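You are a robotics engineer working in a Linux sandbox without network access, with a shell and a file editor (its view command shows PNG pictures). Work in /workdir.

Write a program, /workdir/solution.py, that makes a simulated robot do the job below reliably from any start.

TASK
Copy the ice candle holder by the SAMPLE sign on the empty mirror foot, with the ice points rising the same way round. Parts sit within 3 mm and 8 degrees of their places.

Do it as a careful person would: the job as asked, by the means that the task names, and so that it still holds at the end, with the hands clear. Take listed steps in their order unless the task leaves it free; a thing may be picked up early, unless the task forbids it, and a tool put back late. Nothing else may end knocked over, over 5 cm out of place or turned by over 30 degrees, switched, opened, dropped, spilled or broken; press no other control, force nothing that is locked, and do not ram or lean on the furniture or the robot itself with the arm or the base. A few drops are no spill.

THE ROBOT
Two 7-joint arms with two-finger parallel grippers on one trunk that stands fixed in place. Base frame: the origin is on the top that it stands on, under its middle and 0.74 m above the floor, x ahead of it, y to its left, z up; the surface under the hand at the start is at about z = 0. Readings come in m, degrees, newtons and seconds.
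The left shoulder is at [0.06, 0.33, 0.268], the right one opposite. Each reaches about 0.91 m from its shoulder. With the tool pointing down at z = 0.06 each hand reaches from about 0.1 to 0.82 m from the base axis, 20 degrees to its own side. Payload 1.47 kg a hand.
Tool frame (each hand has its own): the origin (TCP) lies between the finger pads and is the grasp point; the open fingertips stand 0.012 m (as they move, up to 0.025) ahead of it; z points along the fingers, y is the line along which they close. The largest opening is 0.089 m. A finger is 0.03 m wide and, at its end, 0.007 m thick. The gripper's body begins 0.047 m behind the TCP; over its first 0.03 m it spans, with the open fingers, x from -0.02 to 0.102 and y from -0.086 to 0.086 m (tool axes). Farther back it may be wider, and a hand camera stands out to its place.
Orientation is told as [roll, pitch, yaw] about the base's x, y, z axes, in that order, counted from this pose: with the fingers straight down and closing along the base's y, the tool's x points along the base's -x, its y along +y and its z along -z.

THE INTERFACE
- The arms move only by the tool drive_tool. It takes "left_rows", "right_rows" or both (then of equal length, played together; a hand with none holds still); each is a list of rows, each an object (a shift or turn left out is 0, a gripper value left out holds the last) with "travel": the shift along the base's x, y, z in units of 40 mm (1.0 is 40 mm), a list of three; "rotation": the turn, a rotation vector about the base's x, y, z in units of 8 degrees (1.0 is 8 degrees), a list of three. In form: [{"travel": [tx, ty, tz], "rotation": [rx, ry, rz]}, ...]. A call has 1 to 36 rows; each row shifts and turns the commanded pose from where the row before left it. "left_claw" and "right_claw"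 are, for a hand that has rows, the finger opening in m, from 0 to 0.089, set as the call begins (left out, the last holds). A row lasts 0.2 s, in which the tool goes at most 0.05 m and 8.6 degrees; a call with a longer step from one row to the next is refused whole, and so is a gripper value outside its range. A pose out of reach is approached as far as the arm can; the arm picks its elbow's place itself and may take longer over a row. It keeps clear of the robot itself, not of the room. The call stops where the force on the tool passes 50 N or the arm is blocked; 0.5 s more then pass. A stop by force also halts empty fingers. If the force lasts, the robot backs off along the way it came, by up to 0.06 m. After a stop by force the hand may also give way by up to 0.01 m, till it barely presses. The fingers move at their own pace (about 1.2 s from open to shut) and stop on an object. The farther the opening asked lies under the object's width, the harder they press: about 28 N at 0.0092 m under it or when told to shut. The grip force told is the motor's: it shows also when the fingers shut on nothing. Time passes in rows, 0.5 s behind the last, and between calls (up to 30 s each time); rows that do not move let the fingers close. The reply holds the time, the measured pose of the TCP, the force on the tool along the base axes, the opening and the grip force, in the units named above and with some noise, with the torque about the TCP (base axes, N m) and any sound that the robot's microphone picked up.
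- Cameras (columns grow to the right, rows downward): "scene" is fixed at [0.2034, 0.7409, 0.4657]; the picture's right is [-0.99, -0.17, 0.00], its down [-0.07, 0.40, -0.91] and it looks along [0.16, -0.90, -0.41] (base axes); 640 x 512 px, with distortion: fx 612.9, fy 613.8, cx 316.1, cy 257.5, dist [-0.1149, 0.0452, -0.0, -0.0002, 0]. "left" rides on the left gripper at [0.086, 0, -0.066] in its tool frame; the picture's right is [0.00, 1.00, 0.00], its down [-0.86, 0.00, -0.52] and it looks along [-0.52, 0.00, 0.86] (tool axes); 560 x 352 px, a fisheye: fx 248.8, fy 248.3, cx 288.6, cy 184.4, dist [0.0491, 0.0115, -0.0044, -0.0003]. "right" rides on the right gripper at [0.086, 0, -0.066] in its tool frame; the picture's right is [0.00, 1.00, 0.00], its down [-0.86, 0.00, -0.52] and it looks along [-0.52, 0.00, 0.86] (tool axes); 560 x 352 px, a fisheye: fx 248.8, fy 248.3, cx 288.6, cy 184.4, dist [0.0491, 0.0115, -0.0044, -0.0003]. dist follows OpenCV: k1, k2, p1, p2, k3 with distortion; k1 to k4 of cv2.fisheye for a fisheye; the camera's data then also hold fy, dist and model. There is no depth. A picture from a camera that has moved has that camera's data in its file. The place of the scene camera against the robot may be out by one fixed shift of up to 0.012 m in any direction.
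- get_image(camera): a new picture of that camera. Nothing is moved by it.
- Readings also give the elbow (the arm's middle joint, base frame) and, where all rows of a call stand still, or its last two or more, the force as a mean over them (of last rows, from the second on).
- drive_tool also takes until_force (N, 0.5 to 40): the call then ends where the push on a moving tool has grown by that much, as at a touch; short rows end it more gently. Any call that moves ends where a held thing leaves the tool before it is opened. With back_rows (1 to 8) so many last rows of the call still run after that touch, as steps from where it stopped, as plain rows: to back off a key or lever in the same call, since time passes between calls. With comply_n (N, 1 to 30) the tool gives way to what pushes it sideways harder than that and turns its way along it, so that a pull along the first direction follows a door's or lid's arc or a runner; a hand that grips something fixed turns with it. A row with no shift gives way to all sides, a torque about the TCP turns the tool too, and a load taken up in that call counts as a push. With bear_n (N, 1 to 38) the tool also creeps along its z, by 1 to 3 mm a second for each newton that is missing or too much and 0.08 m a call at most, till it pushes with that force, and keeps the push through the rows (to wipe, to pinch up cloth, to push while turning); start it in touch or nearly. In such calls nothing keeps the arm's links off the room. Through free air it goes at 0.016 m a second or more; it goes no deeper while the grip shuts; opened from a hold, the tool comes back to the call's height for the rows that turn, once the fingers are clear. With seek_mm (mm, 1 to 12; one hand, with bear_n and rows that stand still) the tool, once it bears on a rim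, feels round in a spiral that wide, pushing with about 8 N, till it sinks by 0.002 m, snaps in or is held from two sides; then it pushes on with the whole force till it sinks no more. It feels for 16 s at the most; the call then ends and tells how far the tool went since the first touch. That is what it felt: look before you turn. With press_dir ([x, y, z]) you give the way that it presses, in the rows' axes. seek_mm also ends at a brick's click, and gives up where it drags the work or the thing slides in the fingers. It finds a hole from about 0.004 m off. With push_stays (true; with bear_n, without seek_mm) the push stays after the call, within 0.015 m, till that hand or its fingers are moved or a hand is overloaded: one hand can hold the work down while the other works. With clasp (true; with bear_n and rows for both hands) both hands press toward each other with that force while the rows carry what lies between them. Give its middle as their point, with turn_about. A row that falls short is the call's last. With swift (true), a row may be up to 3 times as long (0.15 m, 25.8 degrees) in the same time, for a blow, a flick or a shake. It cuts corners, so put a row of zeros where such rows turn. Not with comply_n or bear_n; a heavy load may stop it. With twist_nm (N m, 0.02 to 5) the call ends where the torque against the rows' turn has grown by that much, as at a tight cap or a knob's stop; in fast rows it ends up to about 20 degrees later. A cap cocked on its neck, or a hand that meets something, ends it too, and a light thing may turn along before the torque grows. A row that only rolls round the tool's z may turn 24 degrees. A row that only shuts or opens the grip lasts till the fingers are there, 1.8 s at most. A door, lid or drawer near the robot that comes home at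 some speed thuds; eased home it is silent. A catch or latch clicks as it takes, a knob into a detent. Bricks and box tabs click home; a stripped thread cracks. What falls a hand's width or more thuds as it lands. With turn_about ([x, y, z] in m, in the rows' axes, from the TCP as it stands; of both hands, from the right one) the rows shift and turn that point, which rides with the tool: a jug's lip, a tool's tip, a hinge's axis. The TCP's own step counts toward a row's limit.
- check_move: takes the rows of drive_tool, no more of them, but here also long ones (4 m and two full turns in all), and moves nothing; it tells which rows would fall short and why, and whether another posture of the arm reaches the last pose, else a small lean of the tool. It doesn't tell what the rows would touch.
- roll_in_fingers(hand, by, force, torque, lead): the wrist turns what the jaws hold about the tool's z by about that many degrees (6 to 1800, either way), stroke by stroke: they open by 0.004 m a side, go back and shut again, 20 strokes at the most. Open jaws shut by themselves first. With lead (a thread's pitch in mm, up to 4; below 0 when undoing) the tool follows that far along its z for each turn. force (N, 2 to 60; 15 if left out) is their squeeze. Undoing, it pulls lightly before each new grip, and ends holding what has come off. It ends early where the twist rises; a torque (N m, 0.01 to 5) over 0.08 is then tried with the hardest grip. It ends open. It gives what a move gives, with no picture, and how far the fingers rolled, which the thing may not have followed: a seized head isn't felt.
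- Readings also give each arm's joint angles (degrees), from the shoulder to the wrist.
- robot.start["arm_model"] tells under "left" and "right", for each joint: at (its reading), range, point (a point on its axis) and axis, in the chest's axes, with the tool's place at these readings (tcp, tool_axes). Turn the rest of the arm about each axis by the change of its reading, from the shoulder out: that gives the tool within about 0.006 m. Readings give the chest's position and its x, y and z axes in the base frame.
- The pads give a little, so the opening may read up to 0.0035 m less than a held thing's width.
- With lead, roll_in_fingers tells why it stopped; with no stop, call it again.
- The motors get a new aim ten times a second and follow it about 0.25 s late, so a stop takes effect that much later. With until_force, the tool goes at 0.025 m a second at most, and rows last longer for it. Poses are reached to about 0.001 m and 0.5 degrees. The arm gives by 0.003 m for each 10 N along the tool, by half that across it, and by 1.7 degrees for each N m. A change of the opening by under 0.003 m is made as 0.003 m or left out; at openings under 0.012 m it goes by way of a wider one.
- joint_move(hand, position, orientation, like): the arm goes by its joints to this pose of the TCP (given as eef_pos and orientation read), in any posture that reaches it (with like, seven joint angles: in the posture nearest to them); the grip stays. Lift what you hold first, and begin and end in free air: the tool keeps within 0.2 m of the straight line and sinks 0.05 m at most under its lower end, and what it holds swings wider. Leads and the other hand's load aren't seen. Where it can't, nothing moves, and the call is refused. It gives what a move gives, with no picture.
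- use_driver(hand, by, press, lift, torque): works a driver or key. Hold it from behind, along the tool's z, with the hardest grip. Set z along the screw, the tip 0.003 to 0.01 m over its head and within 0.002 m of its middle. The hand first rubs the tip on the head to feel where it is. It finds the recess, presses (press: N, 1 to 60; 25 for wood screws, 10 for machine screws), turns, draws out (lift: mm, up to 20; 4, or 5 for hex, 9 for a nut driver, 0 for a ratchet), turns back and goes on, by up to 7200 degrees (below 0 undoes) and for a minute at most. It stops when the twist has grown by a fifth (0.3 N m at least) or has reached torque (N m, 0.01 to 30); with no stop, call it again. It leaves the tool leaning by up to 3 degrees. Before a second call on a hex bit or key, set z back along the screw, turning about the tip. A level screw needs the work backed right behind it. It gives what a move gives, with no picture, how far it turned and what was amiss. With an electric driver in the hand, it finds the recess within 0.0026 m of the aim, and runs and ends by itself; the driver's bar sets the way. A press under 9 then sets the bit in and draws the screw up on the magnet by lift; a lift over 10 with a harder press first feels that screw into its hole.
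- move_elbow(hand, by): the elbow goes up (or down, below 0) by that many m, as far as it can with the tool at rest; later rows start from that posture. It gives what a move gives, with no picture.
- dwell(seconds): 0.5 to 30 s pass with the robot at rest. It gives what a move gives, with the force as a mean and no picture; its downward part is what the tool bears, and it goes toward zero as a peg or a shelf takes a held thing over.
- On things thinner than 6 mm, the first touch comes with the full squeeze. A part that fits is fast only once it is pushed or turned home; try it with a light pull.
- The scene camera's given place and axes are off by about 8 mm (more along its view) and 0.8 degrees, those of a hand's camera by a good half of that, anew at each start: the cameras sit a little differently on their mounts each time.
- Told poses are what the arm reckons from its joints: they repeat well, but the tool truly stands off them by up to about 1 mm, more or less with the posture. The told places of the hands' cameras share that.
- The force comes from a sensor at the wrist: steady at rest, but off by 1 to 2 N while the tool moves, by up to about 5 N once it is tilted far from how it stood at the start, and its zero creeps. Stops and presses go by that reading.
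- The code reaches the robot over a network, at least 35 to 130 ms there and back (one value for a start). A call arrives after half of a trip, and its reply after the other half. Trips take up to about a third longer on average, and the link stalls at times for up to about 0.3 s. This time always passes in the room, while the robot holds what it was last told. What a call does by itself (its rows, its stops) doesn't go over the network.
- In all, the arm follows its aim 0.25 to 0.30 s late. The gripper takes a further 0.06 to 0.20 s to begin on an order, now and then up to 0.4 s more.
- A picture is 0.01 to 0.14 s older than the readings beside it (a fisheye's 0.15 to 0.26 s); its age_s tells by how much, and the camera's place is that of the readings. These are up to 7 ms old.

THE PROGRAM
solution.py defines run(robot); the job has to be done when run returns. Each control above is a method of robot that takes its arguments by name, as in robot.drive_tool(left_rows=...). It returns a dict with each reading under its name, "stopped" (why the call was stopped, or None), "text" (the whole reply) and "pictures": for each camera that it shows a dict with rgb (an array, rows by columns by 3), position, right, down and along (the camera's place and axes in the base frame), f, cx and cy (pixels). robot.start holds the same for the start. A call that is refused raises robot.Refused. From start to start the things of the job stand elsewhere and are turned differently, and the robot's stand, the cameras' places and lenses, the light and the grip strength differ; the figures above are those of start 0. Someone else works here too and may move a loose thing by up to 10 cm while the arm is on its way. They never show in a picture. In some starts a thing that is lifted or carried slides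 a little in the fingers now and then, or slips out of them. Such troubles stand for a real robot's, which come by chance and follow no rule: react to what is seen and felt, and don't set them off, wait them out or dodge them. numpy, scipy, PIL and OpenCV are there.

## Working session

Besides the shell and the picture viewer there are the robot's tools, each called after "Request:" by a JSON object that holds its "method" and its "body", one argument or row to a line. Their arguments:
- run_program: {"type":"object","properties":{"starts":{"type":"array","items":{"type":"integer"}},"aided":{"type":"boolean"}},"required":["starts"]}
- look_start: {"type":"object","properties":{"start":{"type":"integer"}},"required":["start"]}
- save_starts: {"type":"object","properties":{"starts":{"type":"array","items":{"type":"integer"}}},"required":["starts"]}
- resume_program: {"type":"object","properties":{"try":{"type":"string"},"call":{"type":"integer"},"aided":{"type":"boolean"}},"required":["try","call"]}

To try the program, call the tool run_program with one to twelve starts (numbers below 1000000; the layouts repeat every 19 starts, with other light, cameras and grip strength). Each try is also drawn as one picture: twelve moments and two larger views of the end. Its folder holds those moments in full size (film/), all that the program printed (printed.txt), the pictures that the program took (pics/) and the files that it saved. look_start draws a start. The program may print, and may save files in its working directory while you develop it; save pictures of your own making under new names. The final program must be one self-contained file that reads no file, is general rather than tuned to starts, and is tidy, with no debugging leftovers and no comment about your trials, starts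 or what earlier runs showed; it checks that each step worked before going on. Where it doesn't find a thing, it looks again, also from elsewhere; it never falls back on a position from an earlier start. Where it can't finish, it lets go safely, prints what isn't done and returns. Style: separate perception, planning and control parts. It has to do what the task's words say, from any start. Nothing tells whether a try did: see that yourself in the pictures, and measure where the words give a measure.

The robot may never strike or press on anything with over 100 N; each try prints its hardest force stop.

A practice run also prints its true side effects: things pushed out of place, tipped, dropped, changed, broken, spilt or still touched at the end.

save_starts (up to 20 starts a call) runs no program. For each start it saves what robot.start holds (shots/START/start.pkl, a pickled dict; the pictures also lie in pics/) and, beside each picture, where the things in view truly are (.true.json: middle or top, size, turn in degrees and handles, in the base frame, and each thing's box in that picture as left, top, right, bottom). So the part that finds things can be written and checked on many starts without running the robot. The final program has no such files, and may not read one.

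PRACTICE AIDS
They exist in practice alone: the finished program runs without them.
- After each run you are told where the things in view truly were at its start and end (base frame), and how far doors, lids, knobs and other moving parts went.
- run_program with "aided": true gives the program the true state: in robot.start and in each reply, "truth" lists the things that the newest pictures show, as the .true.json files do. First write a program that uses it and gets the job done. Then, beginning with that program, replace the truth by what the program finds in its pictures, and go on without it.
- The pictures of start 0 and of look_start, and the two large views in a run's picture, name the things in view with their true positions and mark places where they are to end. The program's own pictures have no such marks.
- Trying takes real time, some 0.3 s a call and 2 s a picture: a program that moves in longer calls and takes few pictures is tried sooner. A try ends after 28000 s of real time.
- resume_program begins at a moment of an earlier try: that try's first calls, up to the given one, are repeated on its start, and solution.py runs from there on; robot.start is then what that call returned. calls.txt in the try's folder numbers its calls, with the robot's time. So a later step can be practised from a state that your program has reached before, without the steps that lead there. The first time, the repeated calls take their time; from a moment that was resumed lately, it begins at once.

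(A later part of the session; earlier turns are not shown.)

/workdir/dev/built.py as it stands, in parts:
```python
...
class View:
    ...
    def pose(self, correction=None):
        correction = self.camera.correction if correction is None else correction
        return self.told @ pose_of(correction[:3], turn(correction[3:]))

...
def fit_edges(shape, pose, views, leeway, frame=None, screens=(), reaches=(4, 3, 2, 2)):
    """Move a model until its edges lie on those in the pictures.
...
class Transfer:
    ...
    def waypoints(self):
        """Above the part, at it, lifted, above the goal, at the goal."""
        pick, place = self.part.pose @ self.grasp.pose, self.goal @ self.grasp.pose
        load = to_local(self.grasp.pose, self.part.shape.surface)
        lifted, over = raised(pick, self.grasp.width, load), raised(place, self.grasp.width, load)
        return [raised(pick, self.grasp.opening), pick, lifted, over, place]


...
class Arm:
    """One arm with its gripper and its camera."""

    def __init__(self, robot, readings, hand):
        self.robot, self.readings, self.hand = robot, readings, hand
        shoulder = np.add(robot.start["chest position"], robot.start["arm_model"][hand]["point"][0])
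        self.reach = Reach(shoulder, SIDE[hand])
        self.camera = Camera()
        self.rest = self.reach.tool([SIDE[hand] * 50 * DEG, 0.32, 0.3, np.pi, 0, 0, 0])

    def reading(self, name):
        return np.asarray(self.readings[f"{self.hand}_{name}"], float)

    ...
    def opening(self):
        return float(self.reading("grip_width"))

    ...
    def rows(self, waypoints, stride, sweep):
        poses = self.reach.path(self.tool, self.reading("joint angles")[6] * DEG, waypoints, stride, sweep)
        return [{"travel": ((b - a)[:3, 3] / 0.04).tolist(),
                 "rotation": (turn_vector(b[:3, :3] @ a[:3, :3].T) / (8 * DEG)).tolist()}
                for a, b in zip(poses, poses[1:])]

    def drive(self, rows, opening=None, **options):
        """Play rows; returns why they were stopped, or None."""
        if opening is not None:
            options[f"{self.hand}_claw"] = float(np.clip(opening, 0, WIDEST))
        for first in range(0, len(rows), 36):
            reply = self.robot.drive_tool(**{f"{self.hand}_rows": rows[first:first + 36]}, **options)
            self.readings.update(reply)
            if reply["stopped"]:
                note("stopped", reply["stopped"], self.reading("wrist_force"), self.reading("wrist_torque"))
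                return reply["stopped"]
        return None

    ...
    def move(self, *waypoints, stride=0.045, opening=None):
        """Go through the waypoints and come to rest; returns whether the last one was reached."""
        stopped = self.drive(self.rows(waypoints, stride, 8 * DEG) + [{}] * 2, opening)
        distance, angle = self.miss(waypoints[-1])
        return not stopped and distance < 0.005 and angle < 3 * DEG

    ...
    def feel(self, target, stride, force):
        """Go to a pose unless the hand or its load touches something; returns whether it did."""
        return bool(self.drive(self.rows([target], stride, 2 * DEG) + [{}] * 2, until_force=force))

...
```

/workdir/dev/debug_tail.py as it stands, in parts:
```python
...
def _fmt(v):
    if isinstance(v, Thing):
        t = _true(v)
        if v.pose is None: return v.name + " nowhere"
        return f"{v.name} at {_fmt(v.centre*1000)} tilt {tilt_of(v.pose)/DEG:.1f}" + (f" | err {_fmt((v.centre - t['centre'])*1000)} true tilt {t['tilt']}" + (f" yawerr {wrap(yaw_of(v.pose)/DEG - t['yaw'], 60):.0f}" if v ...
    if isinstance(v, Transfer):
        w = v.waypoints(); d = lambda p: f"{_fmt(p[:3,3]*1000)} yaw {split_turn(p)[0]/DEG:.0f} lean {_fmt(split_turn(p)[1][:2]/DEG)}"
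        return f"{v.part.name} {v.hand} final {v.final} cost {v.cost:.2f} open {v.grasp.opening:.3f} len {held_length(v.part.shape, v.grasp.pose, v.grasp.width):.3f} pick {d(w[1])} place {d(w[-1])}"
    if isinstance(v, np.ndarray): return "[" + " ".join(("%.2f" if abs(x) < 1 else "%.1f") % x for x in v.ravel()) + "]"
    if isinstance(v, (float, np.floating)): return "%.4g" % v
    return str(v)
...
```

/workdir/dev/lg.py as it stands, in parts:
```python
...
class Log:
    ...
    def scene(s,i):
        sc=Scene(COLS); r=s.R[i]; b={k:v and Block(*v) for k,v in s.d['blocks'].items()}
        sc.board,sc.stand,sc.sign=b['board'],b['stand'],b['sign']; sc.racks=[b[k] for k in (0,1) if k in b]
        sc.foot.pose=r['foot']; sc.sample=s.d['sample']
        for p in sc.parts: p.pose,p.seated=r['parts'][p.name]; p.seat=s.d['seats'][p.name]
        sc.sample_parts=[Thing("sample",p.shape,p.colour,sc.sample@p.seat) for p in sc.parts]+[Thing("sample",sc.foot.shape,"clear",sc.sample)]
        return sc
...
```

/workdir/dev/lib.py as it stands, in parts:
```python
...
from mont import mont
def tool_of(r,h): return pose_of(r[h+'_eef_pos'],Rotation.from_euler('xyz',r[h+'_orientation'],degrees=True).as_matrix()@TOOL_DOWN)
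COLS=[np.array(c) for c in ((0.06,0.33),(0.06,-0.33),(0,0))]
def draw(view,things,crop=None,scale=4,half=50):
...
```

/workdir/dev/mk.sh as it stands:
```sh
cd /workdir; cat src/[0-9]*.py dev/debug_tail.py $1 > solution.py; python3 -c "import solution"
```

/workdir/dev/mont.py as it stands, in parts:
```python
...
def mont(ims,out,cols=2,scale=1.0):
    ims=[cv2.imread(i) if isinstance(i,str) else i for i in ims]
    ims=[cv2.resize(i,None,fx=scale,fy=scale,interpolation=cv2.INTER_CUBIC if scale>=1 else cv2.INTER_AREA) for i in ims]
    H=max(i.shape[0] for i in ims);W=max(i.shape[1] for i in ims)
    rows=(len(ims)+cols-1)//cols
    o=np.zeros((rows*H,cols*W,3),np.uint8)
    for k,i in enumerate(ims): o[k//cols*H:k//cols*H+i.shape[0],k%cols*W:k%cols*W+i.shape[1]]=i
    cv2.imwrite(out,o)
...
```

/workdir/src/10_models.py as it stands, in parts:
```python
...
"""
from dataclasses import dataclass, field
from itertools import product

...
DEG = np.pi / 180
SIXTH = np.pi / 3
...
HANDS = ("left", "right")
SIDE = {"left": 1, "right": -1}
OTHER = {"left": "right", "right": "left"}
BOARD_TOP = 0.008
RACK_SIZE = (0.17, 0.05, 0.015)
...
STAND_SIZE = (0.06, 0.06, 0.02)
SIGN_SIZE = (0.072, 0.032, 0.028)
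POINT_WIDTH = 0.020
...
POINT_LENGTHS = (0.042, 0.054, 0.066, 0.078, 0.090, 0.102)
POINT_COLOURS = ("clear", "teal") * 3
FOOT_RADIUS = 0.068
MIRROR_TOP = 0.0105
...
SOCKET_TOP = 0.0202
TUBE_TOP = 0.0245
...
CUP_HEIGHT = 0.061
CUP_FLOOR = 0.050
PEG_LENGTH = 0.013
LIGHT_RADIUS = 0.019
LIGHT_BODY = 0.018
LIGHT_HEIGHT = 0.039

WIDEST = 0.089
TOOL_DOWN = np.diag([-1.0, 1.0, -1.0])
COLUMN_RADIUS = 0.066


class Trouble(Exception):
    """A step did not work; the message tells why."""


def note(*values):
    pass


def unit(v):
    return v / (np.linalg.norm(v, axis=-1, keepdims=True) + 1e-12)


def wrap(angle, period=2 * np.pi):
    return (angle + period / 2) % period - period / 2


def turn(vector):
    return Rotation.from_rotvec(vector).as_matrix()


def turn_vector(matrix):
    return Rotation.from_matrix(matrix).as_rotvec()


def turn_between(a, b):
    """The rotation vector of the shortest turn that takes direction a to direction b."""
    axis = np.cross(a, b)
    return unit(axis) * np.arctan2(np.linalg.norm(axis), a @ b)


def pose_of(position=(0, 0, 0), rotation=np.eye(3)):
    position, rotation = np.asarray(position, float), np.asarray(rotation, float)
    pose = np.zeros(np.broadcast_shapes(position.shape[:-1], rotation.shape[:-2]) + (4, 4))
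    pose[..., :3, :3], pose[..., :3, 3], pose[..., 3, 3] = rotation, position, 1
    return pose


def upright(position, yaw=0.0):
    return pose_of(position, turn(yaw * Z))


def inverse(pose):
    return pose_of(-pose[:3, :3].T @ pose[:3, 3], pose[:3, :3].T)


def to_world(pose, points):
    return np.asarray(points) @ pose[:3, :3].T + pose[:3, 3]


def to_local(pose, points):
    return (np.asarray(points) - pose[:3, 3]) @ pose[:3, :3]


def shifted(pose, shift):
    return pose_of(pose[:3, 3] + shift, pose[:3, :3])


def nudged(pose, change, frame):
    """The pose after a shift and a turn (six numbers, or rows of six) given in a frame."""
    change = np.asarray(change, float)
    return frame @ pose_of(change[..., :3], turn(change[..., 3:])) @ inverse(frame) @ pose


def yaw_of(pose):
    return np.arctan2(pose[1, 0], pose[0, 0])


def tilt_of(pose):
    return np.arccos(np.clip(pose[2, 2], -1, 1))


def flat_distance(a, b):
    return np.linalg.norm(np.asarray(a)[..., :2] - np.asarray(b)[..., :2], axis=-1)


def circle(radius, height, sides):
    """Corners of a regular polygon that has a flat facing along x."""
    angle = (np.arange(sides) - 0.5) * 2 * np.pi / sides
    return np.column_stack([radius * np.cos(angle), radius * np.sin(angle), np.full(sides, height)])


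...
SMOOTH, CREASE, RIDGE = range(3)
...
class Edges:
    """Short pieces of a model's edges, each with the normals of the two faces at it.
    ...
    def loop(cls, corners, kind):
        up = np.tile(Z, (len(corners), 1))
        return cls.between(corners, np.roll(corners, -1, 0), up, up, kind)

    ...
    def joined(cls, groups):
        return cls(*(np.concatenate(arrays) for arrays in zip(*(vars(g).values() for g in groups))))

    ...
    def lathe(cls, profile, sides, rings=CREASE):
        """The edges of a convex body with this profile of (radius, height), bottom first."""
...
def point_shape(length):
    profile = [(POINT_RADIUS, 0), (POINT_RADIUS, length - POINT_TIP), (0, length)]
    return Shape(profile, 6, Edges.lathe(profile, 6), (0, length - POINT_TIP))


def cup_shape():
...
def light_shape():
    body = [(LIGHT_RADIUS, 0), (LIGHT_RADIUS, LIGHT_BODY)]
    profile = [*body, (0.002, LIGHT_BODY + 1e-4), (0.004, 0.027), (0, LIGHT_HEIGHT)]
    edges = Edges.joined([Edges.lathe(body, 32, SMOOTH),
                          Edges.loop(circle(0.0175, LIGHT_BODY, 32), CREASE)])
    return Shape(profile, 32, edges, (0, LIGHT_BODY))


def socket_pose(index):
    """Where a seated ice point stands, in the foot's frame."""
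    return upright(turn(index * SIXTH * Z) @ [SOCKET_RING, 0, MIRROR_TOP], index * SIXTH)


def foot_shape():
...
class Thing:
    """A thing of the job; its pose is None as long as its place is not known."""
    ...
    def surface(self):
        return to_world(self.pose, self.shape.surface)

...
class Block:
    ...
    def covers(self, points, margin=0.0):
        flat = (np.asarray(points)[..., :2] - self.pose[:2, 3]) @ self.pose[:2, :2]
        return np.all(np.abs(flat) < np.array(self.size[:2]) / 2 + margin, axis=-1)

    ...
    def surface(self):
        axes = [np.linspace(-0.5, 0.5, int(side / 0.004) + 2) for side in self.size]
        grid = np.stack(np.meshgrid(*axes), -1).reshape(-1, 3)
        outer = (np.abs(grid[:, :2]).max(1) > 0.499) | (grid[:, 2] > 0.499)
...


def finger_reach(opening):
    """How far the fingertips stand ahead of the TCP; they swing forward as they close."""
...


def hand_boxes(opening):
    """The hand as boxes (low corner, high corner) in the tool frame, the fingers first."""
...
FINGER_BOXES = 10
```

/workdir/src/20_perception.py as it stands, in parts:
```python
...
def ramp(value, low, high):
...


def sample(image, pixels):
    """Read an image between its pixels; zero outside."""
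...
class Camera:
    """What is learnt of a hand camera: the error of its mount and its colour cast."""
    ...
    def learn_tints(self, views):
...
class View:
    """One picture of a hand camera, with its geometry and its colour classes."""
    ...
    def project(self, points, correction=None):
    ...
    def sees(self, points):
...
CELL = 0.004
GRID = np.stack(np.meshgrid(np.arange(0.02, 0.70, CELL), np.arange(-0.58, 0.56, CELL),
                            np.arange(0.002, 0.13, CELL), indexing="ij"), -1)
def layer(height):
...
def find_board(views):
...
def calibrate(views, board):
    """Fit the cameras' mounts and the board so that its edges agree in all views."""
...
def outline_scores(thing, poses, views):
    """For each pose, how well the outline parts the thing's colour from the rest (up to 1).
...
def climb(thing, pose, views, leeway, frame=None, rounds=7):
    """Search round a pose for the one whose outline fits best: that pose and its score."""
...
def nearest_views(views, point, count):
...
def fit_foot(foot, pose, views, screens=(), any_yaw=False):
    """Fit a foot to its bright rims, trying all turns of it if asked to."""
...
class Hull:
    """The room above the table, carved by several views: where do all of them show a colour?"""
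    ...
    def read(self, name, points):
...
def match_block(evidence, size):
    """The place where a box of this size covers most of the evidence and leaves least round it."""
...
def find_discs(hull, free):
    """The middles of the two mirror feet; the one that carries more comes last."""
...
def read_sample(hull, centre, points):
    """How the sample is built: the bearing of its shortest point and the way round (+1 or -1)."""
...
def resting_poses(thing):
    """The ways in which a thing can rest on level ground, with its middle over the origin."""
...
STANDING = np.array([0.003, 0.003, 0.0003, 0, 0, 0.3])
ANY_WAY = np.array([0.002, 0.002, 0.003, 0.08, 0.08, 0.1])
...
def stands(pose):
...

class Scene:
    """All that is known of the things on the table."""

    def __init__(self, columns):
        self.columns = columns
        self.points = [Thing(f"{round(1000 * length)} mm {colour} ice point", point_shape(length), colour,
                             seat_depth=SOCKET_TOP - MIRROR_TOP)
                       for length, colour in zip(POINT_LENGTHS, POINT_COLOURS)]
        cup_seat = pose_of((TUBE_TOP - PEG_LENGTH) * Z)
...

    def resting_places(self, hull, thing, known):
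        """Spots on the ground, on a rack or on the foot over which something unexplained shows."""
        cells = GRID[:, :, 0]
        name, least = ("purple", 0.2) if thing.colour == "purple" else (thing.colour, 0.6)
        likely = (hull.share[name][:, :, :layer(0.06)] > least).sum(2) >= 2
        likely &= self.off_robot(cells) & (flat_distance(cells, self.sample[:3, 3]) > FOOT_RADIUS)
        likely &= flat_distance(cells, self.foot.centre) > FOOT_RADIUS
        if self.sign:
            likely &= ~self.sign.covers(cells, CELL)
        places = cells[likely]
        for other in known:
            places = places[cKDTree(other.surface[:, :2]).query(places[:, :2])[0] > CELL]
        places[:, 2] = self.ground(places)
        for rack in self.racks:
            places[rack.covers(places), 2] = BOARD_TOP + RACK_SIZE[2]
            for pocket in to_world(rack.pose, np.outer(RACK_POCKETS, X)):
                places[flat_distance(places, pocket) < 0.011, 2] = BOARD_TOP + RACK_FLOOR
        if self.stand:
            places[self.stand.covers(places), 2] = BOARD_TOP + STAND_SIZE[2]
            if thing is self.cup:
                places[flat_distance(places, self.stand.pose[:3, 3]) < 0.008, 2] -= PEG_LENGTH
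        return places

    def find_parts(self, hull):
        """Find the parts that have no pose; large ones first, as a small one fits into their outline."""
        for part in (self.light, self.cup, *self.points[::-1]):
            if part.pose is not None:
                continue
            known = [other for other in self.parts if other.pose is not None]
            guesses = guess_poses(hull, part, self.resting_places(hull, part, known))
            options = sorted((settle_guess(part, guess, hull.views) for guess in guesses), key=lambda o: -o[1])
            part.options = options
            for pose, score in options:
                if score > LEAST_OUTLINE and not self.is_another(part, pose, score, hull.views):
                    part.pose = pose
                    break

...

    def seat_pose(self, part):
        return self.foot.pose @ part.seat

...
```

```bash
cd /workdir; python3 - <<'EOF'
import pickle,numpy as np
np.set_printoptions(suppress=True,precision=4,linewidth=160)
d=pickle.load(open('shots/0/start.pkl','rb'))
m=d['arm_model']['left']
print(d['arm_model'].keys(), m.keys())
for k,v in m.items(): print(k, np.array(v).tolist())
P=np.array(m['point']); print(np.linalg.norm(np.diff(np.vstack([P,m['tcp']]),axis=0),axis=1))
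print(d['arm_model']['right']['range'], d['arm_model']['right']['point'][:2])
for s in range(0,19,3):
    d=pickle.load(open(f'shots/{s}/start.pkl','rb')); print(d['chest position'], d['arm_model']['left']['point'][1], d['left_eef_pos'], d['right_eef_pos'])
EOF
grep " check " runs/005_start0/printed.txt | cut -c1-200 | head -30
```

```text
dict_keys(['left', 'right']) dict_keys(['at', 'range', 'point', 'axis', 'slides', 'tcp', 'tool_axes'])
at [39.42, -12.74, -13.6, 123.35, -3.23, 69.1, -152.7]
range [[-175.0, 175.0], [-116.0, 118.0], [-175.0, 175.0], [-3.0, 181.0], [-175.0, 175.0], [-95.0, 178.0], [-175.0, 175.0]]
point [[0.06, 0.33, 0.0], [0.06, 0.33, 0.0], [0.0101, 0.371, 0.2858], [0.0564, 0.349, 0.2971], [0.3672, 0.1935, 0.247], [0.3672, 0.1935, 0.247], [0.4348, 0.1587, 0.15]]
axis [[0.0, 0.0, -1.0], [0.635, 0.7725, 0.0], [0.1704, -0.1401, -0.9754], [0.4401, 0.8965, -0.0518], [-0.8301, 0.4282, 0.3572], [0.4587, 0.8886, 0.0008], [0.0, -0.0009, 1.0]]
slides [False, False, False, False, False, False, False]
tcp [0.4348, 0.1588, 0.0002]
tool_axes [[-1.0, 0.0001, 0.0], [0.0001, 1.0, 0.0009], [0.0, 0.0009, -1.0]]
[0.     0.293  0.0525 0.3511 0.     0.1232 0.1498]
[[-175.0, 175.0], [-116.0, 118.0], [-175.0, 175.0], [-3.0, 181.0], [-175.0, 175.0], [-95.0, 178.0], [-175.0, 175.0]] [[0.06, -0.33, 0.0], [0.06, -0.33, 0.0]]
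[-0.0001, 0.0, 0.268] [0.06, 0.33, 0.0] [0.4348, 0.1588, 0.2682] [0.3545, -0.1669, 0.3383]
[0.0, -0.0001, 0.2679] [0.06, 0.33, 0.0] [0.4191, 0.1966, 0.2976] [0.4179, -0.1992, 0.2854]
[0.0, -0.0002, 0.2681] [0.06, 0.33, 0.0] [0.3805, 0.0929, 0.3286] [0.3503, -0.1743, 0.3367]
[-0.0, 0.0001, 0.268] [0.06, 0.33, 0.0] [0.3861, 0.0658, 0.2925] [0.4415, -0.2557, 0.2458]
[0.0001, 0.0001, 0.2681] [0.06, 0.33, 0.0] [0.4441, 0.1302, 0.258] [0.3517, -0.1728, 0.3273]
[-0.0001, 0.0, 0.268] [0.06, 0.33, 0.0] [0.3784, 0.1025, 0.2992] [0.4033, -0.2279, 0.2838]
[-0.0001, -0.0, 0.2679] [0.06, 0.33, 0.0] [0.4131, 0.208, 0.2718] [0.4218, -0.1926, 0.2656]
  106 v20 check right 18 right hand would fall short: row 11, 12, 14, 15 (row 11: the arm would meet the other arm; short by 0.025 m and 4.0 degrees; anoth
  106 v20 check right 12 right hand would fall short: row 11, 12 (row 11: the arm would meet the other arm; short by 0.025 m and 4.0 degrees; another postu
  188 v34 check right 19 right hand would fall short: row 16, 17, 18, 19 (row 16: the arm would meet the robot's body; short by 0.011 m and 27.0 degrees; a
  188 v34 check right 19 right hand would fall short: row 16, 17, 18, 19 (row 16: the arm would meet the robot's body; short by 0.01 m and 27.0 degrees; an
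  188 v34 check right 19 right hand would fall short: row 16, 17, 18, 19 (row 16: the arm would meet the robot's body; short by 0.01 m and 27.0 degrees; an
  188 v34 check right 19 right hand would fall short: row 17, 18, 19 (row 17: the arm would meet the other arm; short by 0.003 m and 7.0 degrees; no clear 
  188 v34 check right 19 right hand would fall short: row 16, 17, 18, 19 (row 16: the arm would meet the robot's body; short by 0.009 m and 27.0 degrees; a
  188 v34 check right 19 right hand would fall short: row 17, 18, 19 (row 17: the arm would meet the other arm; short by 0.003 m and 8.0 degrees; another p
  188 v34 check right 19 right hand would fall short: row 17, 18, 19 (row 17: the arm would meet the other arm; short by 0.001 m and 4.0 degrees; another p
  188 v34 check right 19 right hand would fall short: row 17, 18, 19 (row 17: the arm would meet the other arm; short by 0.002 m and 8.0 degrees; another p
  188 v34 check right 13 right hand would fall short: row 11, 12, 13 (row 11: the arm would meet the other arm; short by 0.004 m and 6.0 degrees; no clear 
  188 v34 check right 13 right hand would fall short: row 11, 12, 13 (row 11: the arm would meet the other arm; short by 0.004 m and 5.0 degrees; no clear 
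  188 v34 check right 13 right hand would fall short: row 11, 12, 13 (row 11: the arm would meet the other arm; short by 0.004 m and 5.0 degrees; no clear 
  188 v34 check right 19 right hand would fall short: row 16, 17, 18, 19 (row 16: the arm would meet the robot's body; short by 0.014 m and 33.0 degrees; a
  188 v34 check right 14 right hand would fall short: row 12, 13, 14 (row 12: the arm would meet the other arm; short by 0.013 m and 24.0 degrees; another 
  188 v34 check right 19 right hand would fall short: row 12, 13, 14, 15, 16, 17, 18 (row 12: the arm would meet the other arm; short by 0.009 m and 28.0 d
  188 v34 check right 19 right hand would fall short: row 17, 18 (row 17: the arm would meet the other arm; short by 0.003 m and 10.0 degrees; no clear pos
  188 v34 check right 19 right hand would fall short: row 17, 18 (row 17: the arm would meet the other arm; short by 0.003 m and 9.0 degrees; no clear post
```

View /workdir/runs/005_start0/film.png

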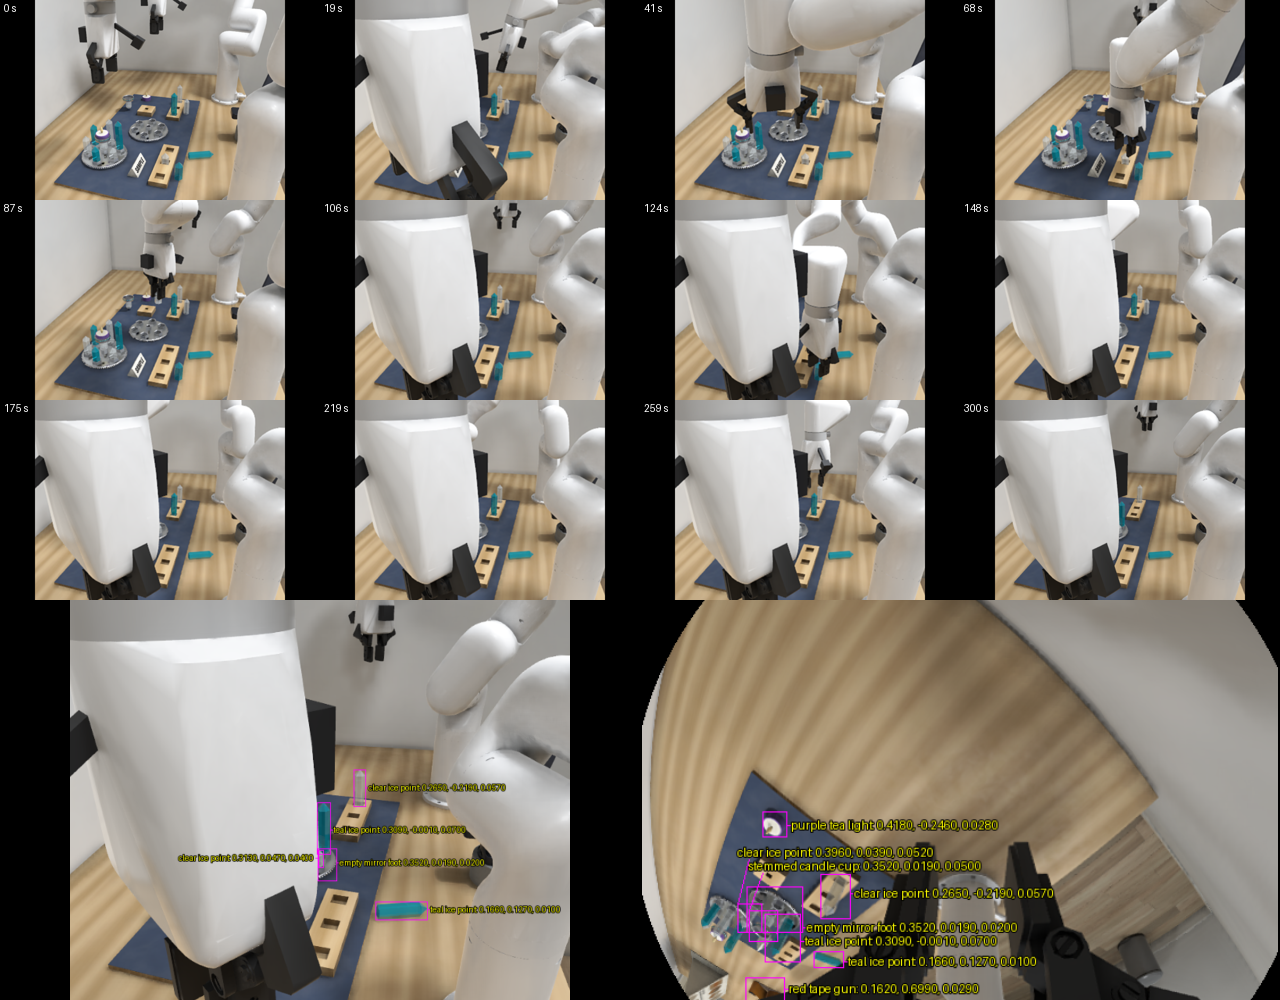

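```bash
cd /workdir/dev; cat > t7.py <<'EOF'
from lg import *
L=Log('005_start0'); sc=L.scene(43); p=sc.light
ims=[]
for i in (43,36,37,2,4,5):
    v=L[i]
    f=fit_edges(p.shape,p.pose,[v],(0.002,0.002,0.0002,0,0,0))
    print(i,f.agreement,f.pose[:3,3]*1000,np.linalg.norm(v.eye-p.centre))
    ims.append(draw(v,[(p.shape,f.pose)] if i!=43 else [],p.centre,6,38))
    if i==43: ims.append(draw(v,[(p.shape,f.pose)],p.centre,6,38))
mont(ims[:6],'/workdir/v/a.png',3,1)
EOF
python3 t7.py
```

```text
43 0.3142857142857143 [ 417.39 -246.53    8.85] 0.19864295611854693
36 0.42857142857142855 [ 418.11 -246.17    8.85] 0.22671608366882096
37 0.5735294117647058 [ 417.64 -246.34    8.85] 0.24150008731252856
2 0.65 [ 417.23 -246.58    8.87] 0.361347373359326
4 0.4142857142857143 [ 417.97 -246.75    8.86] 0.3049001052613183
5 0.5285714285714286 [ 418.03 -246.28    8.86] 0.3040508228773504
```

View /workdir/v/a.png

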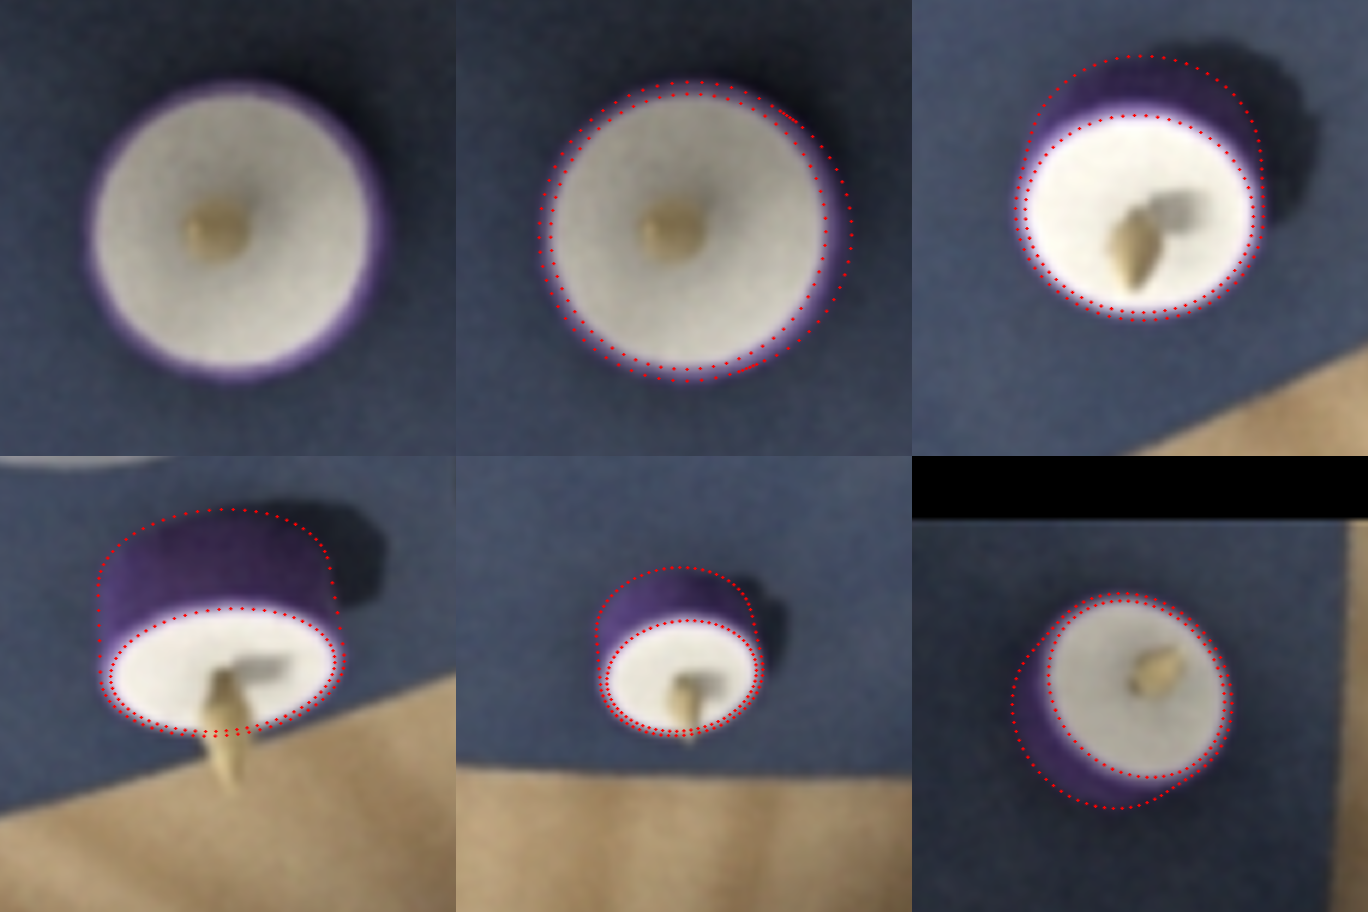

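```bash
cd /workdir; cp -r src /tmp/src_v1; python3 - <<'EOF'
import re
def sub(f, a, b, n=1):
    s=open(f).read(); assert s.count(a)>=1, (f,a); open(f,'w').write(s.replace(a,b) if n==0 else s.replace(a,b,n))
M='src/10_models.py'; P='src/20_perception.py'
sub(M,'from dataclasses import dataclass, field\n','from collections import Counter\nfrom dataclasses import dataclass, replace\n')
sub(M,'''    body = [(LIGHT_RADIUS, 0), (LIGHT_RADIUS, LIGHT_BODY)]
    profile = [*body, (0.002, LIGHT_BODY + 1e-4), (0.004, 0.027), (0, LIGHT_HEIGHT)]
    edges = Edges.joined([Edges.lathe(body, 32, SMOOTH),
                          Edges.loop(circle(0.0175, LIGHT_BODY, 32), CREASE)])
''','''    flame = [(0.002, LIGHT_BODY + 1e-4), (0.004, 0.027), (0, LIGHT_HEIGHT)]
    profile = [(LIGHT_RADIUS, 0), (LIGHT_RADIUS, LIGHT_BODY), *flame]
    edges = Edges.lathe([(LIGHT_RADIUS, 0), (WAX_RADIUS, LIGHT_BODY)], 32)
''')
sub(M,'LIGHT_BODY = 0.018\n','WAX_RADIUS = 0.018\nLIGHT_BODY = 0.018\n')
sub(M,'COLUMN_RADIUS = 0.066\n','''COLUMN_RADIUS = 0.066
UPPER_ARM = 0.298
FOREARM = 0.351
FOREARM_KINK = 12.75 * DEG
WRIST_BACK = 0.247
WRIST_OFFSET = 0.076
WRIST_RADIUS = 0.08
''')
s=open(P).read()
a=s.index('class Scene:')
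s=s[:a]+'''def shows_none(view, points, mask):
    """Whether a view has a good sight of the points and shows something else there."""
    seen = view.sees(points)
    return seen.mean() > 0.8 and sample(mask, view.project(points[seen])).mean() < 0.25


class Scene:
    """All that is known of the things on the table."""

    def __init__(self, columns):
        self.columns = columns
        self.points = [Thing(f"{round(1000 * length)} mm {colour} ice point", point_shape(length), colour,
                             seat_depth=SOCKET_TOP - MIRROR_TOP)
                       for length, colour in zip(POINT_LENGTHS, POINT_COLOURS)]
        cup_seat = pose_of((TUBE_TOP - PEG_LENGTH) * Z)
        self.cup = Thing("candle cup", cup_shape(), "clear", seat=cup_seat, seat_depth=PEG_LENGTH)
        self.light = Thing("tea light", light_shape(), "purple", seat=shifted(cup_seat, CUP_FLOOR * Z),
                           seat_depth=CUP_HEIGHT - CUP_FLOOR)
        self.parts = [*self.points, self.cup, self.light]
        self.foot = Thing("mirror foot", foot_shape(), "clear")
        self.board = self.sample = self.sign = self.stand = None
        self.racks, self.sample_parts = [], []

    @property
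    def seated(self):
        return [part for part in self.parts if part.seated]

    def off_robot(self, points):
        return np.all([flat_distance(points, column) > COLUMN_RADIUS + 0.008 for column in self.columns], axis=0)

    def ground(self, points):
        """The height of the table or the board under the points."""
        return BOARD_TOP * self.board.covers(points)

    def update(self, views):
        """Find everything anew in views from all round the table."""
        self.board = calibrate(views, find_board(views))
        hull = Hull(views)
        self.find_feet(hull)
        self.find_blocks(hull)
        for part in self.parts:
            if not part.seated:
                part.pose = None
        self.find_parts(hull)

    def find_feet(self, hull):
        """Find the sample and the foot to build on, and give each point its socket."""
        discs = find_discs(hull, self.off_robot(GRID[:, :, 0]))
        if self.sample is not None:
            discs.sort(key=lambda disc: -flat_distance(disc, self.sample[:3, 3]))
        centre, sample_centre = discs
        views = nearest_views(hull.views, centre, 8)
        fit = fit_foot(self.foot, upright(centre), views, any_yaw=True)
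        note("survey foot", fit.agreement)
        if fit.agreement < 0.1:
            raise Trouble("the sockets of the foot are not to be made out")
        bearing, way = read_sample(hull, sample_centre, self.points)
        self.sample = upright(sample_centre, bearing)
        standing = [point for point in self.points if point.seated]
        wanted = yaw_of(self.foot.pose) if standing else bearing
        poses = np.array([fit.pose @ upright((0, 0, 0), k * SIXTH) for k in range(6)])
        merit = np.array([0.2 * (abs(wrap(yaw_of(pose) - wanted)) <= SIXTH / 2) for pose in poses])
        merit += sum(outline_scores(point, poses @ point.seat, views) for point in standing)
        self.move_foot(poses[merit.argmax()])
        if not standing:
            for rank, point in enumerate(self.points):
                point.seat = socket_pose(way * rank)
        self.sample_parts = [Thing("sample", part.shape, part.colour, self.sample @ part.seat)
                             for part in self.parts] + [Thing("sample", self.foot.shape, "clear", self.sample)]

    def find_blocks(self, hull):
        """Find the two racks, the cup's stand and the sign."""
        cells = GRID[:, :, 0]
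        to_sample = flat_distance(cells, self.sample[:3, 3])
        free = self.board.covers(cells, -0.008)
        free &= np.minimum(flat_distance(cells, self.foot.centre), to_sample) > FOOT_RADIUS + CELL
        blocks = []
        for size in (RACK_SIZE, RACK_SIZE, STAND_SIZE):
            wood = hull.share["wood"][:, :, layer(BOARD_TOP + size[2])]
            blocks.append(match_block(ramp(wood, 0.5, 0.9) * free, size))
            if blocks[-1]:
                free &= ~blocks[-1].covers(cells, CELL)
        self.racks, self.stand = [rack for rack in blocks[:2] if rack], blocks[2]
        white = ramp(hull.share["clear"][:, :, layer(BOARD_TOP + 0.002)], 0.6, 0.95)
        self.sign = match_block(white * (free & (to_sample < 0.2)), SIGN_SIZE)

'''+s[s.index('    def resting_places'):s.index('    def seat_pose')]+'''    def watch(self, view):
        """Make sure that the things in sight are still where they were."""
        things = [(thing.name, thing.surface[::5], view.masks["solid"])
                  for thing in (*self.parts, self.foot, self.sample_parts[-1]) if thing.pose is not None]
        things += [("rack, stand or sign", block.surface[::5], 1 - view.masks["board"]) for block in self.blocks]
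        for name, points, mask in things:
            if np.linalg.norm(points[0] - view.eye) < 0.4 and shows_none(view, points, mask):
                raise Trouble(f"the {name} is no longer where it was")

    def follow_foot(self, views, load=()):
        """Refine the foot's pose from close views."""
        fit = fit_foot(self.foot, self.foot.pose, views, [*self.others(None), *load])
        note("foot", (fit.pose - self.foot.pose)[:3, 3] * 1000, yaw_of(inverse(self.foot.pose) @ fit.pose) / DEG, fit.agreement)
        if fit.agreement < 0.2:
            raise Trouble("the mirror foot is no longer where it was")
        self.move_foot(fit.pose)

    def shows_seated(self, part, views):
        """Whether the views show a part in its seat."""
        seat = self.seat_pose(part)
        fit = fit_edges(part.shape, seat, views, (0.001, 0.001, 0.002, 0.02, 0.02, 0.03), None, self.others(part))
        off = np.linalg.norm(to_world(fit.pose, part.shape.centre) - to_world(seat, part.shape.centre))
        note("seated?", part, fit.agreement, off * 1000, tilt_of(fit.pose) / DEG, outline_scores(part, fit.pose[None], views))
        return fit.agreement > 0.2 and off < 0.003 and tilt_of(fit.pose) < 8 * DEG

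    def seat_pose(self, part):
        return self.foot.pose @ part.seat

    def move_foot(self, pose):
        self.foot.pose = pose
        for part in self.seated:
            part.pose = self.seat_pose(part)

    @property
    def blocks(self):
        return [block for block in (*self.racks, self.stand, self.sign) if block]

    def others(self, thing):
        return [part for part in self.parts + self.sample_parts if part is not thing and part.pose is not None]

    def obstacles(self, without):
        """Points on all surfaces above the ground, the named part aside."""
        clouds = [thing.surface for thing in (*self.others(without), self.foot, *self.blocks)]
        corners = self.board.top_corners
        return np.vstack(clouds + [np.linspace(a, b, 200) for a, b in zip(corners, np.roll(corners, 1, 0))])


def locate_closely(part, views, screens):
    """A resting part's pose from close views, turned about its axis as nearly as before as its shape allows."""
    standing = stands(part.pose)
    pose, score = climb(part, part.pose, views, STANDING * [1, 1, 0, 1, 1, 1] if standing else ANY_WAY / 2)
    frame = pose_of(to_world(pose, part.shape.centre), pose[:3, :3])
    leeway = (0.002, 0.002, 0.0002, 0, 0, 0.2) if standing else (0.002, 0.002, 0.002, 0.05, 0.05, 0.1)
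    starts = [pose @ upright((0, 0, 0), yaw) for yaw in (np.arange(4) * 15 * DEG if part.is_point else [0])]
    fit = max((fit_edges(part.shape, start, views, leeway, frame, screens) for start in starts),
              key=lambda fit: fit.agreement)
    note("close", score, fit.agreement, replace(part, pose=fit.pose), "up", fit.pose[2, :3])
    if score < 0.2 or fit.agreement < 0.25:
        raise Trouble(f"the {part.name} is no longer where it was")
    spin = yaw_of(inverse(part.pose) @ fit.pose)
    return fit.pose @ upright((0, 0, 0), wrap(spin, SIXTH) * part.is_point - spin)


def locate_in_hand(part, held, view):
    """A part's pose in the tool frame; between the pads it can only slide along them and pivot."""
    frame = view.tool @ pose_of((finger_reach(view.opening) - 0.008) * Z)
    down, fits = -frame[2, :3] * [1, 0, 1], []
    for slide, pivot in product((0, 0.004, 0.008), np.array([0, -6, 6, -12, 12]) * DEG):
        start = nudged(view.tool @ held, [*(slide * down), 0, pivot, 0], frame)
        fits.append(fit_edges(part.shape, start, [view], (0.002, 0.001, 0.002, 0.005, 0.05, 0.005), frame))
    best = max(fits, key=lambda fit: fit.agreement + 0.08 * (fit is fits[0]))
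    now = inverse(view.tool) @ best.pose
    note("in hand", (now - held)[:3, 3] * 1000, turn_vector(now[:3, :3] @ held[:3, :3].T) / DEG, fits[0].agreement, best.agreement, view.opening, replace(part, pose=best.pose))
    return now if best.agreement > 0.15 else held


'''
s=s.replace("            part.options = options\n","")
open(P,'w').write(s)
EOF
cat > src/30_planning.py <<'EOF'
# ======================================================================================
# Planning
# ======================================================================================

CLEAR_HEIGHT = 0.137
PAD_HALF = 0.015
RELEASE_GAP = 0.008
CAMERA_PLACE = np.array([0.086, 0, -0.066])


def split_turn(tool):
    """A tool's orientation as a yaw and the lean (a rotation vector) that follows it."""
    lean = turn_between(-Z, tool[:3, 2])
    yaw = yaw_of(turn(-lean) @ tool[:3, :3] @ TOOL_DOWN)
    return yaw, turn(-yaw * Z) @ lean


def tool_pose(position, yaw, lean=(0, 0, 0)):
    return pose_of(position, turn(yaw * Z) @ turn(lean) @ TOOL_DOWN)


class Reach:
    """Paths for one arm: round its own column, and the way round that its wrist can wind."""

    def __init__(self, shoulder, side):
        self.column, self.height, self.side = np.array([*shoulder[:2], 0]), shoulder[2], side

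    def coordinates(self, tool, near=np.pi):
        """Bearing, radius, height, winding of the wrist (its range is 0 to 2 pi) and lean."""
        x, y, z = tool[:3, 3] - self.column
        yaw, lean = split_turn(tool)
        bearing = np.arctan2(y, x)
        return np.r_[bearing, np.hypot(x, y), z, near + wrap(self.side * (yaw - bearing) - near), lean]

    def tool(self, coordinates):
        bearing, radius, height, winding = coordinates[:4]
        position = self.column + [radius * np.cos(bearing), radius * np.sin(bearing), height]
        return tool_pose(position, bearing + self.side * winding, coordinates[4:])

    def path(self, start, wrist, waypoints, stride, sweep):
        """Poses through the waypoints, at most a stride and a sweep apart."""
        poses, here = [start], self.coordinates(start, wrist + np.pi)
        for waypoint in waypoints:
            there = self.coordinates(waypoint, here[3])
            if abs(there[3] - here[3]) > 25 * DEG:
                there = self.coordinates(waypoint)
            probe = np.array([self.tool(each) for each in np.linspace(here, there, 9)])
            longest = np.linalg.norm(np.diff(probe[:, :3, 3], axis=0), axis=1).max()
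            turns = Rotation.from_matrix(probe[:, :3, :3])
            count = int(8.1 * max(longest / stride, (turns[1:] * turns[:-1].inv()).magnitude().max() / sweep)) + 1
            poses += [self.tool(each) for each in np.linspace(here, there, count + 1)[1:]]
            here = there
        return poses

    def posture(self, tool):
        """With the elbow up: the wrist's place, its distance from the shoulder, its bend and its winding."""
        wrist = hub = to_world(tool, -WRIST_BACK * Z)
        for _ in range(3):
            arm = wrist - self.column - self.height * Z
            span, outward = np.linalg.norm(arm), unit((hub - self.column) * [1, 1, 0])
            cosine = (FOREARM ** 2 + span ** 2 - UPPER_ARM ** 2) / (2 * FOREARM * span)
            pitch = np.arctan2(arm[2], arm @ outward) - np.arccos(min(cosine, 1)) - FOREARM_KINK
            across = unit((np.cos(pitch) * outward + np.sin(pitch) * Z) @ tool[:3, :2])
            wrist = hub - WRIST_OFFSET * tool[:3, :2] @ across
        bend = tool[:3, 2] @ (np.sin(pitch) * outward - np.cos(pitch) * Z)
        return wrist, span, bend, np.arctan2(across[1], across[0])

    def strain(self, tool, room):
        """A cost for poses near the ends of the arm's range, or in which it comes near the robot or the things."""
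        wrist, span, bend, winding = self.posture(tool)
        if room.tree.query(wrist, distance_upper_bound=WRIST_RADIUS)[0] < WRIST_RADIUS or wrist[2] < WRIST_RADIUS:
            return np.inf
        body = np.vstack([wrist, to_world(tool, [-0.1 * Z, -WRIST_BACK * Z, CAMERA_PLACE])])
        crowding = min(flat_distance(body, column).min() for column in room.scene.columns)
        return (span + 3 * ramp(span, 0.54, 0.65) + 3 * ramp(-bend, -0.35, 0.1) + 4 * ramp(-crowding, -0.2, -0.1) ** 2
                + 2 * ramp(abs(winding), 100 * DEG, 175 * DEG) ** 2)


def hand_corners(opening):
    picks = np.array(list(product((0, 1), repeat=3)))
    return hand_boxes(opening)[:, picks, np.arange(3)].reshape(-1, 3)


def fingertip_corners(opening):
    return hand_corners(opening)[:16]


def box_distance(points, boxes):
    """The least signed distance from any of the points to any of the boxes."""
    least = np.inf
    for low, high in boxes:
        excess = np.maximum(low - points, points - high)
        outside = np.sqrt((np.maximum(excess, 0) ** 2).sum(1))
        least = min(least, np.where(outside > 0, outside, excess.max(1)).min(initial=np.inf))
    return least


class Room:
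    """The free space round the things, for moving one part."""

    AMPLE = 0.012

    def __init__(self, scene, part):
        self.scene = scene
        self.cloud = scene.obstacles(part)
        self.tree = cKDTree(self.cloud)

    def clearance(self, tool, opening):
        """The gap between the hand and the things (AMPLE at most); below zero if it meets the ground."""
        boxes, corners = hand_boxes(opening), to_world(tool, hand_corners(opening))
        above = corners[:, 2] - self.scene.ground(corners)
        if above.min() < 0.001 or above[8 * FINGER_BOXES:].min() < 0.008:
            return -1.0
        if not self.scene.off_robot(corners[corners[:, 2] < 0.1]).all():
            return -1.0
        points = to_local(tool, self.cloud[self.cloud[:, 2] > corners[:, 2].min() - self.AMPLE])
        low, high = boxes.min((0, 1)) - self.AMPLE, boxes.max((0, 1)) + self.AMPLE
        points = points[np.all((points > low) & (points < high), axis=1)]
        fingers = box_distance(points[np.abs(points[:, 0]) < 0.03], boxes[:FINGER_BOXES])
        body = box_distance(points[points[:, 2] < -0.03], boxes[FINGER_BOXES:])
        return min(fingers, body - 0.004, self.AMPLE)

    def free_spots(self, near, count=4):
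        """Level places with room round them, to set a part down on that comes from near by."""
        spots = GRID[::3, ::3, 0].reshape(-1, 3).copy()
        spots = spots[(spots[:, 0] > 0.24) & (spots[:, 0] < 0.54) & (np.abs(spots[:, 1]) < 0.32)]
        board = self.scene.board
        spots = spots[(board.covers(spots, -0.03) | ~board.covers(spots, 0.04)) & (flat_distance(spots, near) > 0.04)]
        spots[:, 2] = self.scene.ground(spots)
        room = cKDTree(self.cloud[self.cloud[:, 2] > BOARD_TOP + 0.001, :2]).query(spots[:, :2])[0]
        merit = np.minimum(room, 0.06) + 0.015 * board.covers(spots) - 0.04 * flat_distance(spots, near)
        merit[room < 0.03] = -np.inf
        for column in self.scene.columns:
            merit[flat_distance(spots, column) < 0.25] = -np.inf
        chosen = []
        while len(chosen) < count and np.isfinite(merit.max()):
            chosen.append(spots[merit.argmax()])
            merit[flat_distance(spots, chosen[-1]) < 0.08] = -np.inf
        return chosen


def tightness(clearance):
    return 4 * (1 - clearance / Room.AMPLE) ** 3


def raised(tool, opening, load=None):
    """The pose straight above this one in which the hand and its load clear everything."""
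    points = hand_corners(opening) if load is None else np.vstack([hand_corners(opening), load])
    return shifted(tool, max(CLEAR_HEIGHT - to_world(tool, points)[:, 2].min(), 0) * Z)


def survey_poses(side, attempt):
    """Tool poses from which one hand's camera sees its half of the table; others at each attempt."""
    lookouts = ((0.22, 0.12, 10), (0.20, 0.03, 80), (0.38, 0.0, 90), (0.34, 0.25, 110),
                (0.32, 0.14, 180), (0.52, 0.14, 190), (0.35, 0.37, 250))
    shift = np.array([0.015, 0.02, -0.012]) * (attempt % 3)
    return [tool_pose(([x, y, 0.3] + shift) * [1, side, 1], side * (yaw + 8 * (attempt % 4)) * DEG, 15 * DEG * Y)
            @ pose_of(-CAMERA_PLACE) for x, y, yaw in lookouts]


def side_views(point, tool):
    """Tool poses near this one from which the camera sees a point from another direction."""
    level = tool_pose(point * [1, 1, 0], split_turn(tool)[0])
    poses = [level @ pose_of([-0.04, sideways, 0]) for sideways in (0.06, -0.06)]
    poses += [tool @ pose_of([0, sideways, -0.1]) for sideways in (0.05, -0.05, 0)]
    return [raised(pose, WIDEST) for pose in poses]


@dataclass
class Grasp:
    """The tool's pose in the part's frame, the width held and the opening before."""
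    pose: np.ndarray
    width: float
    opening: float
    cost: float

    @property
    def lowest(self):
        """How near the fingers come to the plane of the part's bottom."""
        return to_world(self.pose, fingertip_corners(self.width))[:, 2].min()


def held_length(shape, pose, width):
    """The length over which the pads touch a part."""
    heights = np.arange(*shape.grip_band, 0.0005)
    x, _, z = to_local(pose, heights[:, None] * Z).T
    return 0.0005 * np.sum((np.abs(x) < PAD_HALF) & (z < finger_reach(width)) & (z > finger_reach(width) - 0.04))


def grips_from_above(part):
    """Ways to take an upright part: across its flats, the hand leaning more or less along the pads."""
    shape = part.shape
    width = POINT_WIDTH if part.is_point else 2 * shape.radius
    if part.is_point:
        yaws, leans, depths = (np.arange(6) + 0.5) * SIXTH, (0, 15, -15, 30, -30, 45, -45), (0.022, 0.017, 0.013)
    else:
        yaws, leans = np.arange(24) * 15 * DEG, (0, 20, -20)
        depths = (0.013,) if shape.grip_band[0] > 0 else (0.009, 0.013)
    for yaw, lean, depth in product(yaws, np.array(leans) * DEG, depths):
        pose = tool_pose((shape.grip_band[1] - depth) * Z, yaw, lean * Y)
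        slide = 0.6 * PAD_HALF * np.sin(lean)
        yield pose @ pose_of([-slide, 0, -finger_reach(width)]), width, abs(lean) * (2.5 if part.is_point else 8)


def grips_from_the_side(part, scene):
    """Ways to take a lying part: pads level, the hand leaning along it, fingertips near the ground."""
    shape, axis = part.shape, part.pose[:3, 2]
    level = np.cross(Z, axis) @ part.pose[:3, :3]
    roll = np.arctan2(level[1], level[0]) - np.pi / 2
    if part.is_point:
        roll -= wrap(roll, SIXTH / 2)
    across_flats = part.is_point and abs(wrap(roll + np.pi / 2, SIXTH)) < DEG
    width = POINT_WIDTH if across_flats else 2 * shape.radius
    heights = np.arange(shape.grip_band[0] + 0.007, shape.grip_band[1], 0.005)
    for yaw, lean, height in product((roll, roll + np.pi), np.arange(-120, 121, 10) * DEG, heights):
        pose = tool_pose(height * Z, yaw, lean * Y)
        down = part.pose[:3, :3] @ pose[:3, 2]
        if down[2] > -0.45:
            continue
        tool = part.pose @ pose @ pose_of(-finger_reach(width) * Z)
        tips = to_world(tool, fingertip_corners(width + 0.008))
        floor = np.maximum(scene.ground(tips), to_world(part.pose, height * Z)[2] - 0.018)
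        up = unit(np.cross(axis, tool[:3, 1]))
        tool = shifted(tool, up / up[2] * (0.0015 - (tips[:, 2] - floor).min()))
        yield inverse(part.pose) @ tool, width, 0.0


def find_grasps(part, room):
    """All grasps with which the open hand fits round the part where it is."""
    grasps = []
    for pose, width, cost in grips_from_above(part) if is_upright(part) else grips_from_the_side(part, room.scene):
        length = held_length(part.shape, pose, width)
        if length < (0.009 if part.is_point else 0.006):
            continue
        if box_distance(to_local(pose, part.shape.surface), hand_boxes(width)[6:]) < 0.002:
            continue
        cost += 80 * max(0.02 - length, 0) + 2 * (1 + (part.pose @ pose)[2, 2])
        choices = []
        for gap, penalty in ((0.018, 0), (0.010, 0.4), (0.005, 1.2)):
            clearance = room.clearance(part.pose @ pose, width + gap)
            if clearance > 0.0005:
                choices.append(Grasp(pose, width, width + gap, cost + penalty + tightness(clearance)))
            if clearance > 0.008 or clearance < -0.007:
                break
        if choices:
            grasps.append(min(choices, key=lambda grasp: grasp.cost))
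    return sorted(grasps, key=lambda grasp: grasp.cost)


def is_upright(part):
    return tilt_of(part.pose) < 40 * DEG


SEAT, STAND, LAY = "seat", "stand", "lay"


@dataclass
class Transfer:
    """One part taken with one grasp to its seat, or to a free spot to stand or lie there."""
    part: Thing
    hand: str
    grasp: Grasp
    origin: np.ndarray
    goal: np.ndarray
    purpose: str
    cost: float

    def lifted(self, pose):
        """The tool's pose that holds the part high above this pose of it."""
        return raised(pose @ self.grasp.pose, self.grasp.width, to_local(self.grasp.pose, self.part.shape.surface))

    def way_there(self):
        pick = self.origin @ self.grasp.pose
        return [raised(pick, WIDEST), pick]

    def way_on(self):
        return [self.lifted(self.origin), self.lifted(self.goal), self.goal @ self.grasp.pose]

    def likeness(self):
        """Keys that are the same for transfers that begin, or end, in a like posture."""
        return [(self.hand, end, *np.rint(tool[:2, 3] / 0.1), *np.rint(3 * tool[:2, 2]), *np.rint(tool[:2, 1]))
                for end, tool in enumerate((self.origin @ self.grasp.pose, self.goal @ self.grasp.pose))]


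def goals_for(scene, part, grasp, purpose, spots):
    """The poses in which a part may be let go from this grasp."""
    if purpose == SEAT:
        if grasp.lowest < part.seat_depth + (-0.003 if part is scene.light else 0.002):
            return []
        count = 6 if part.is_point else 24
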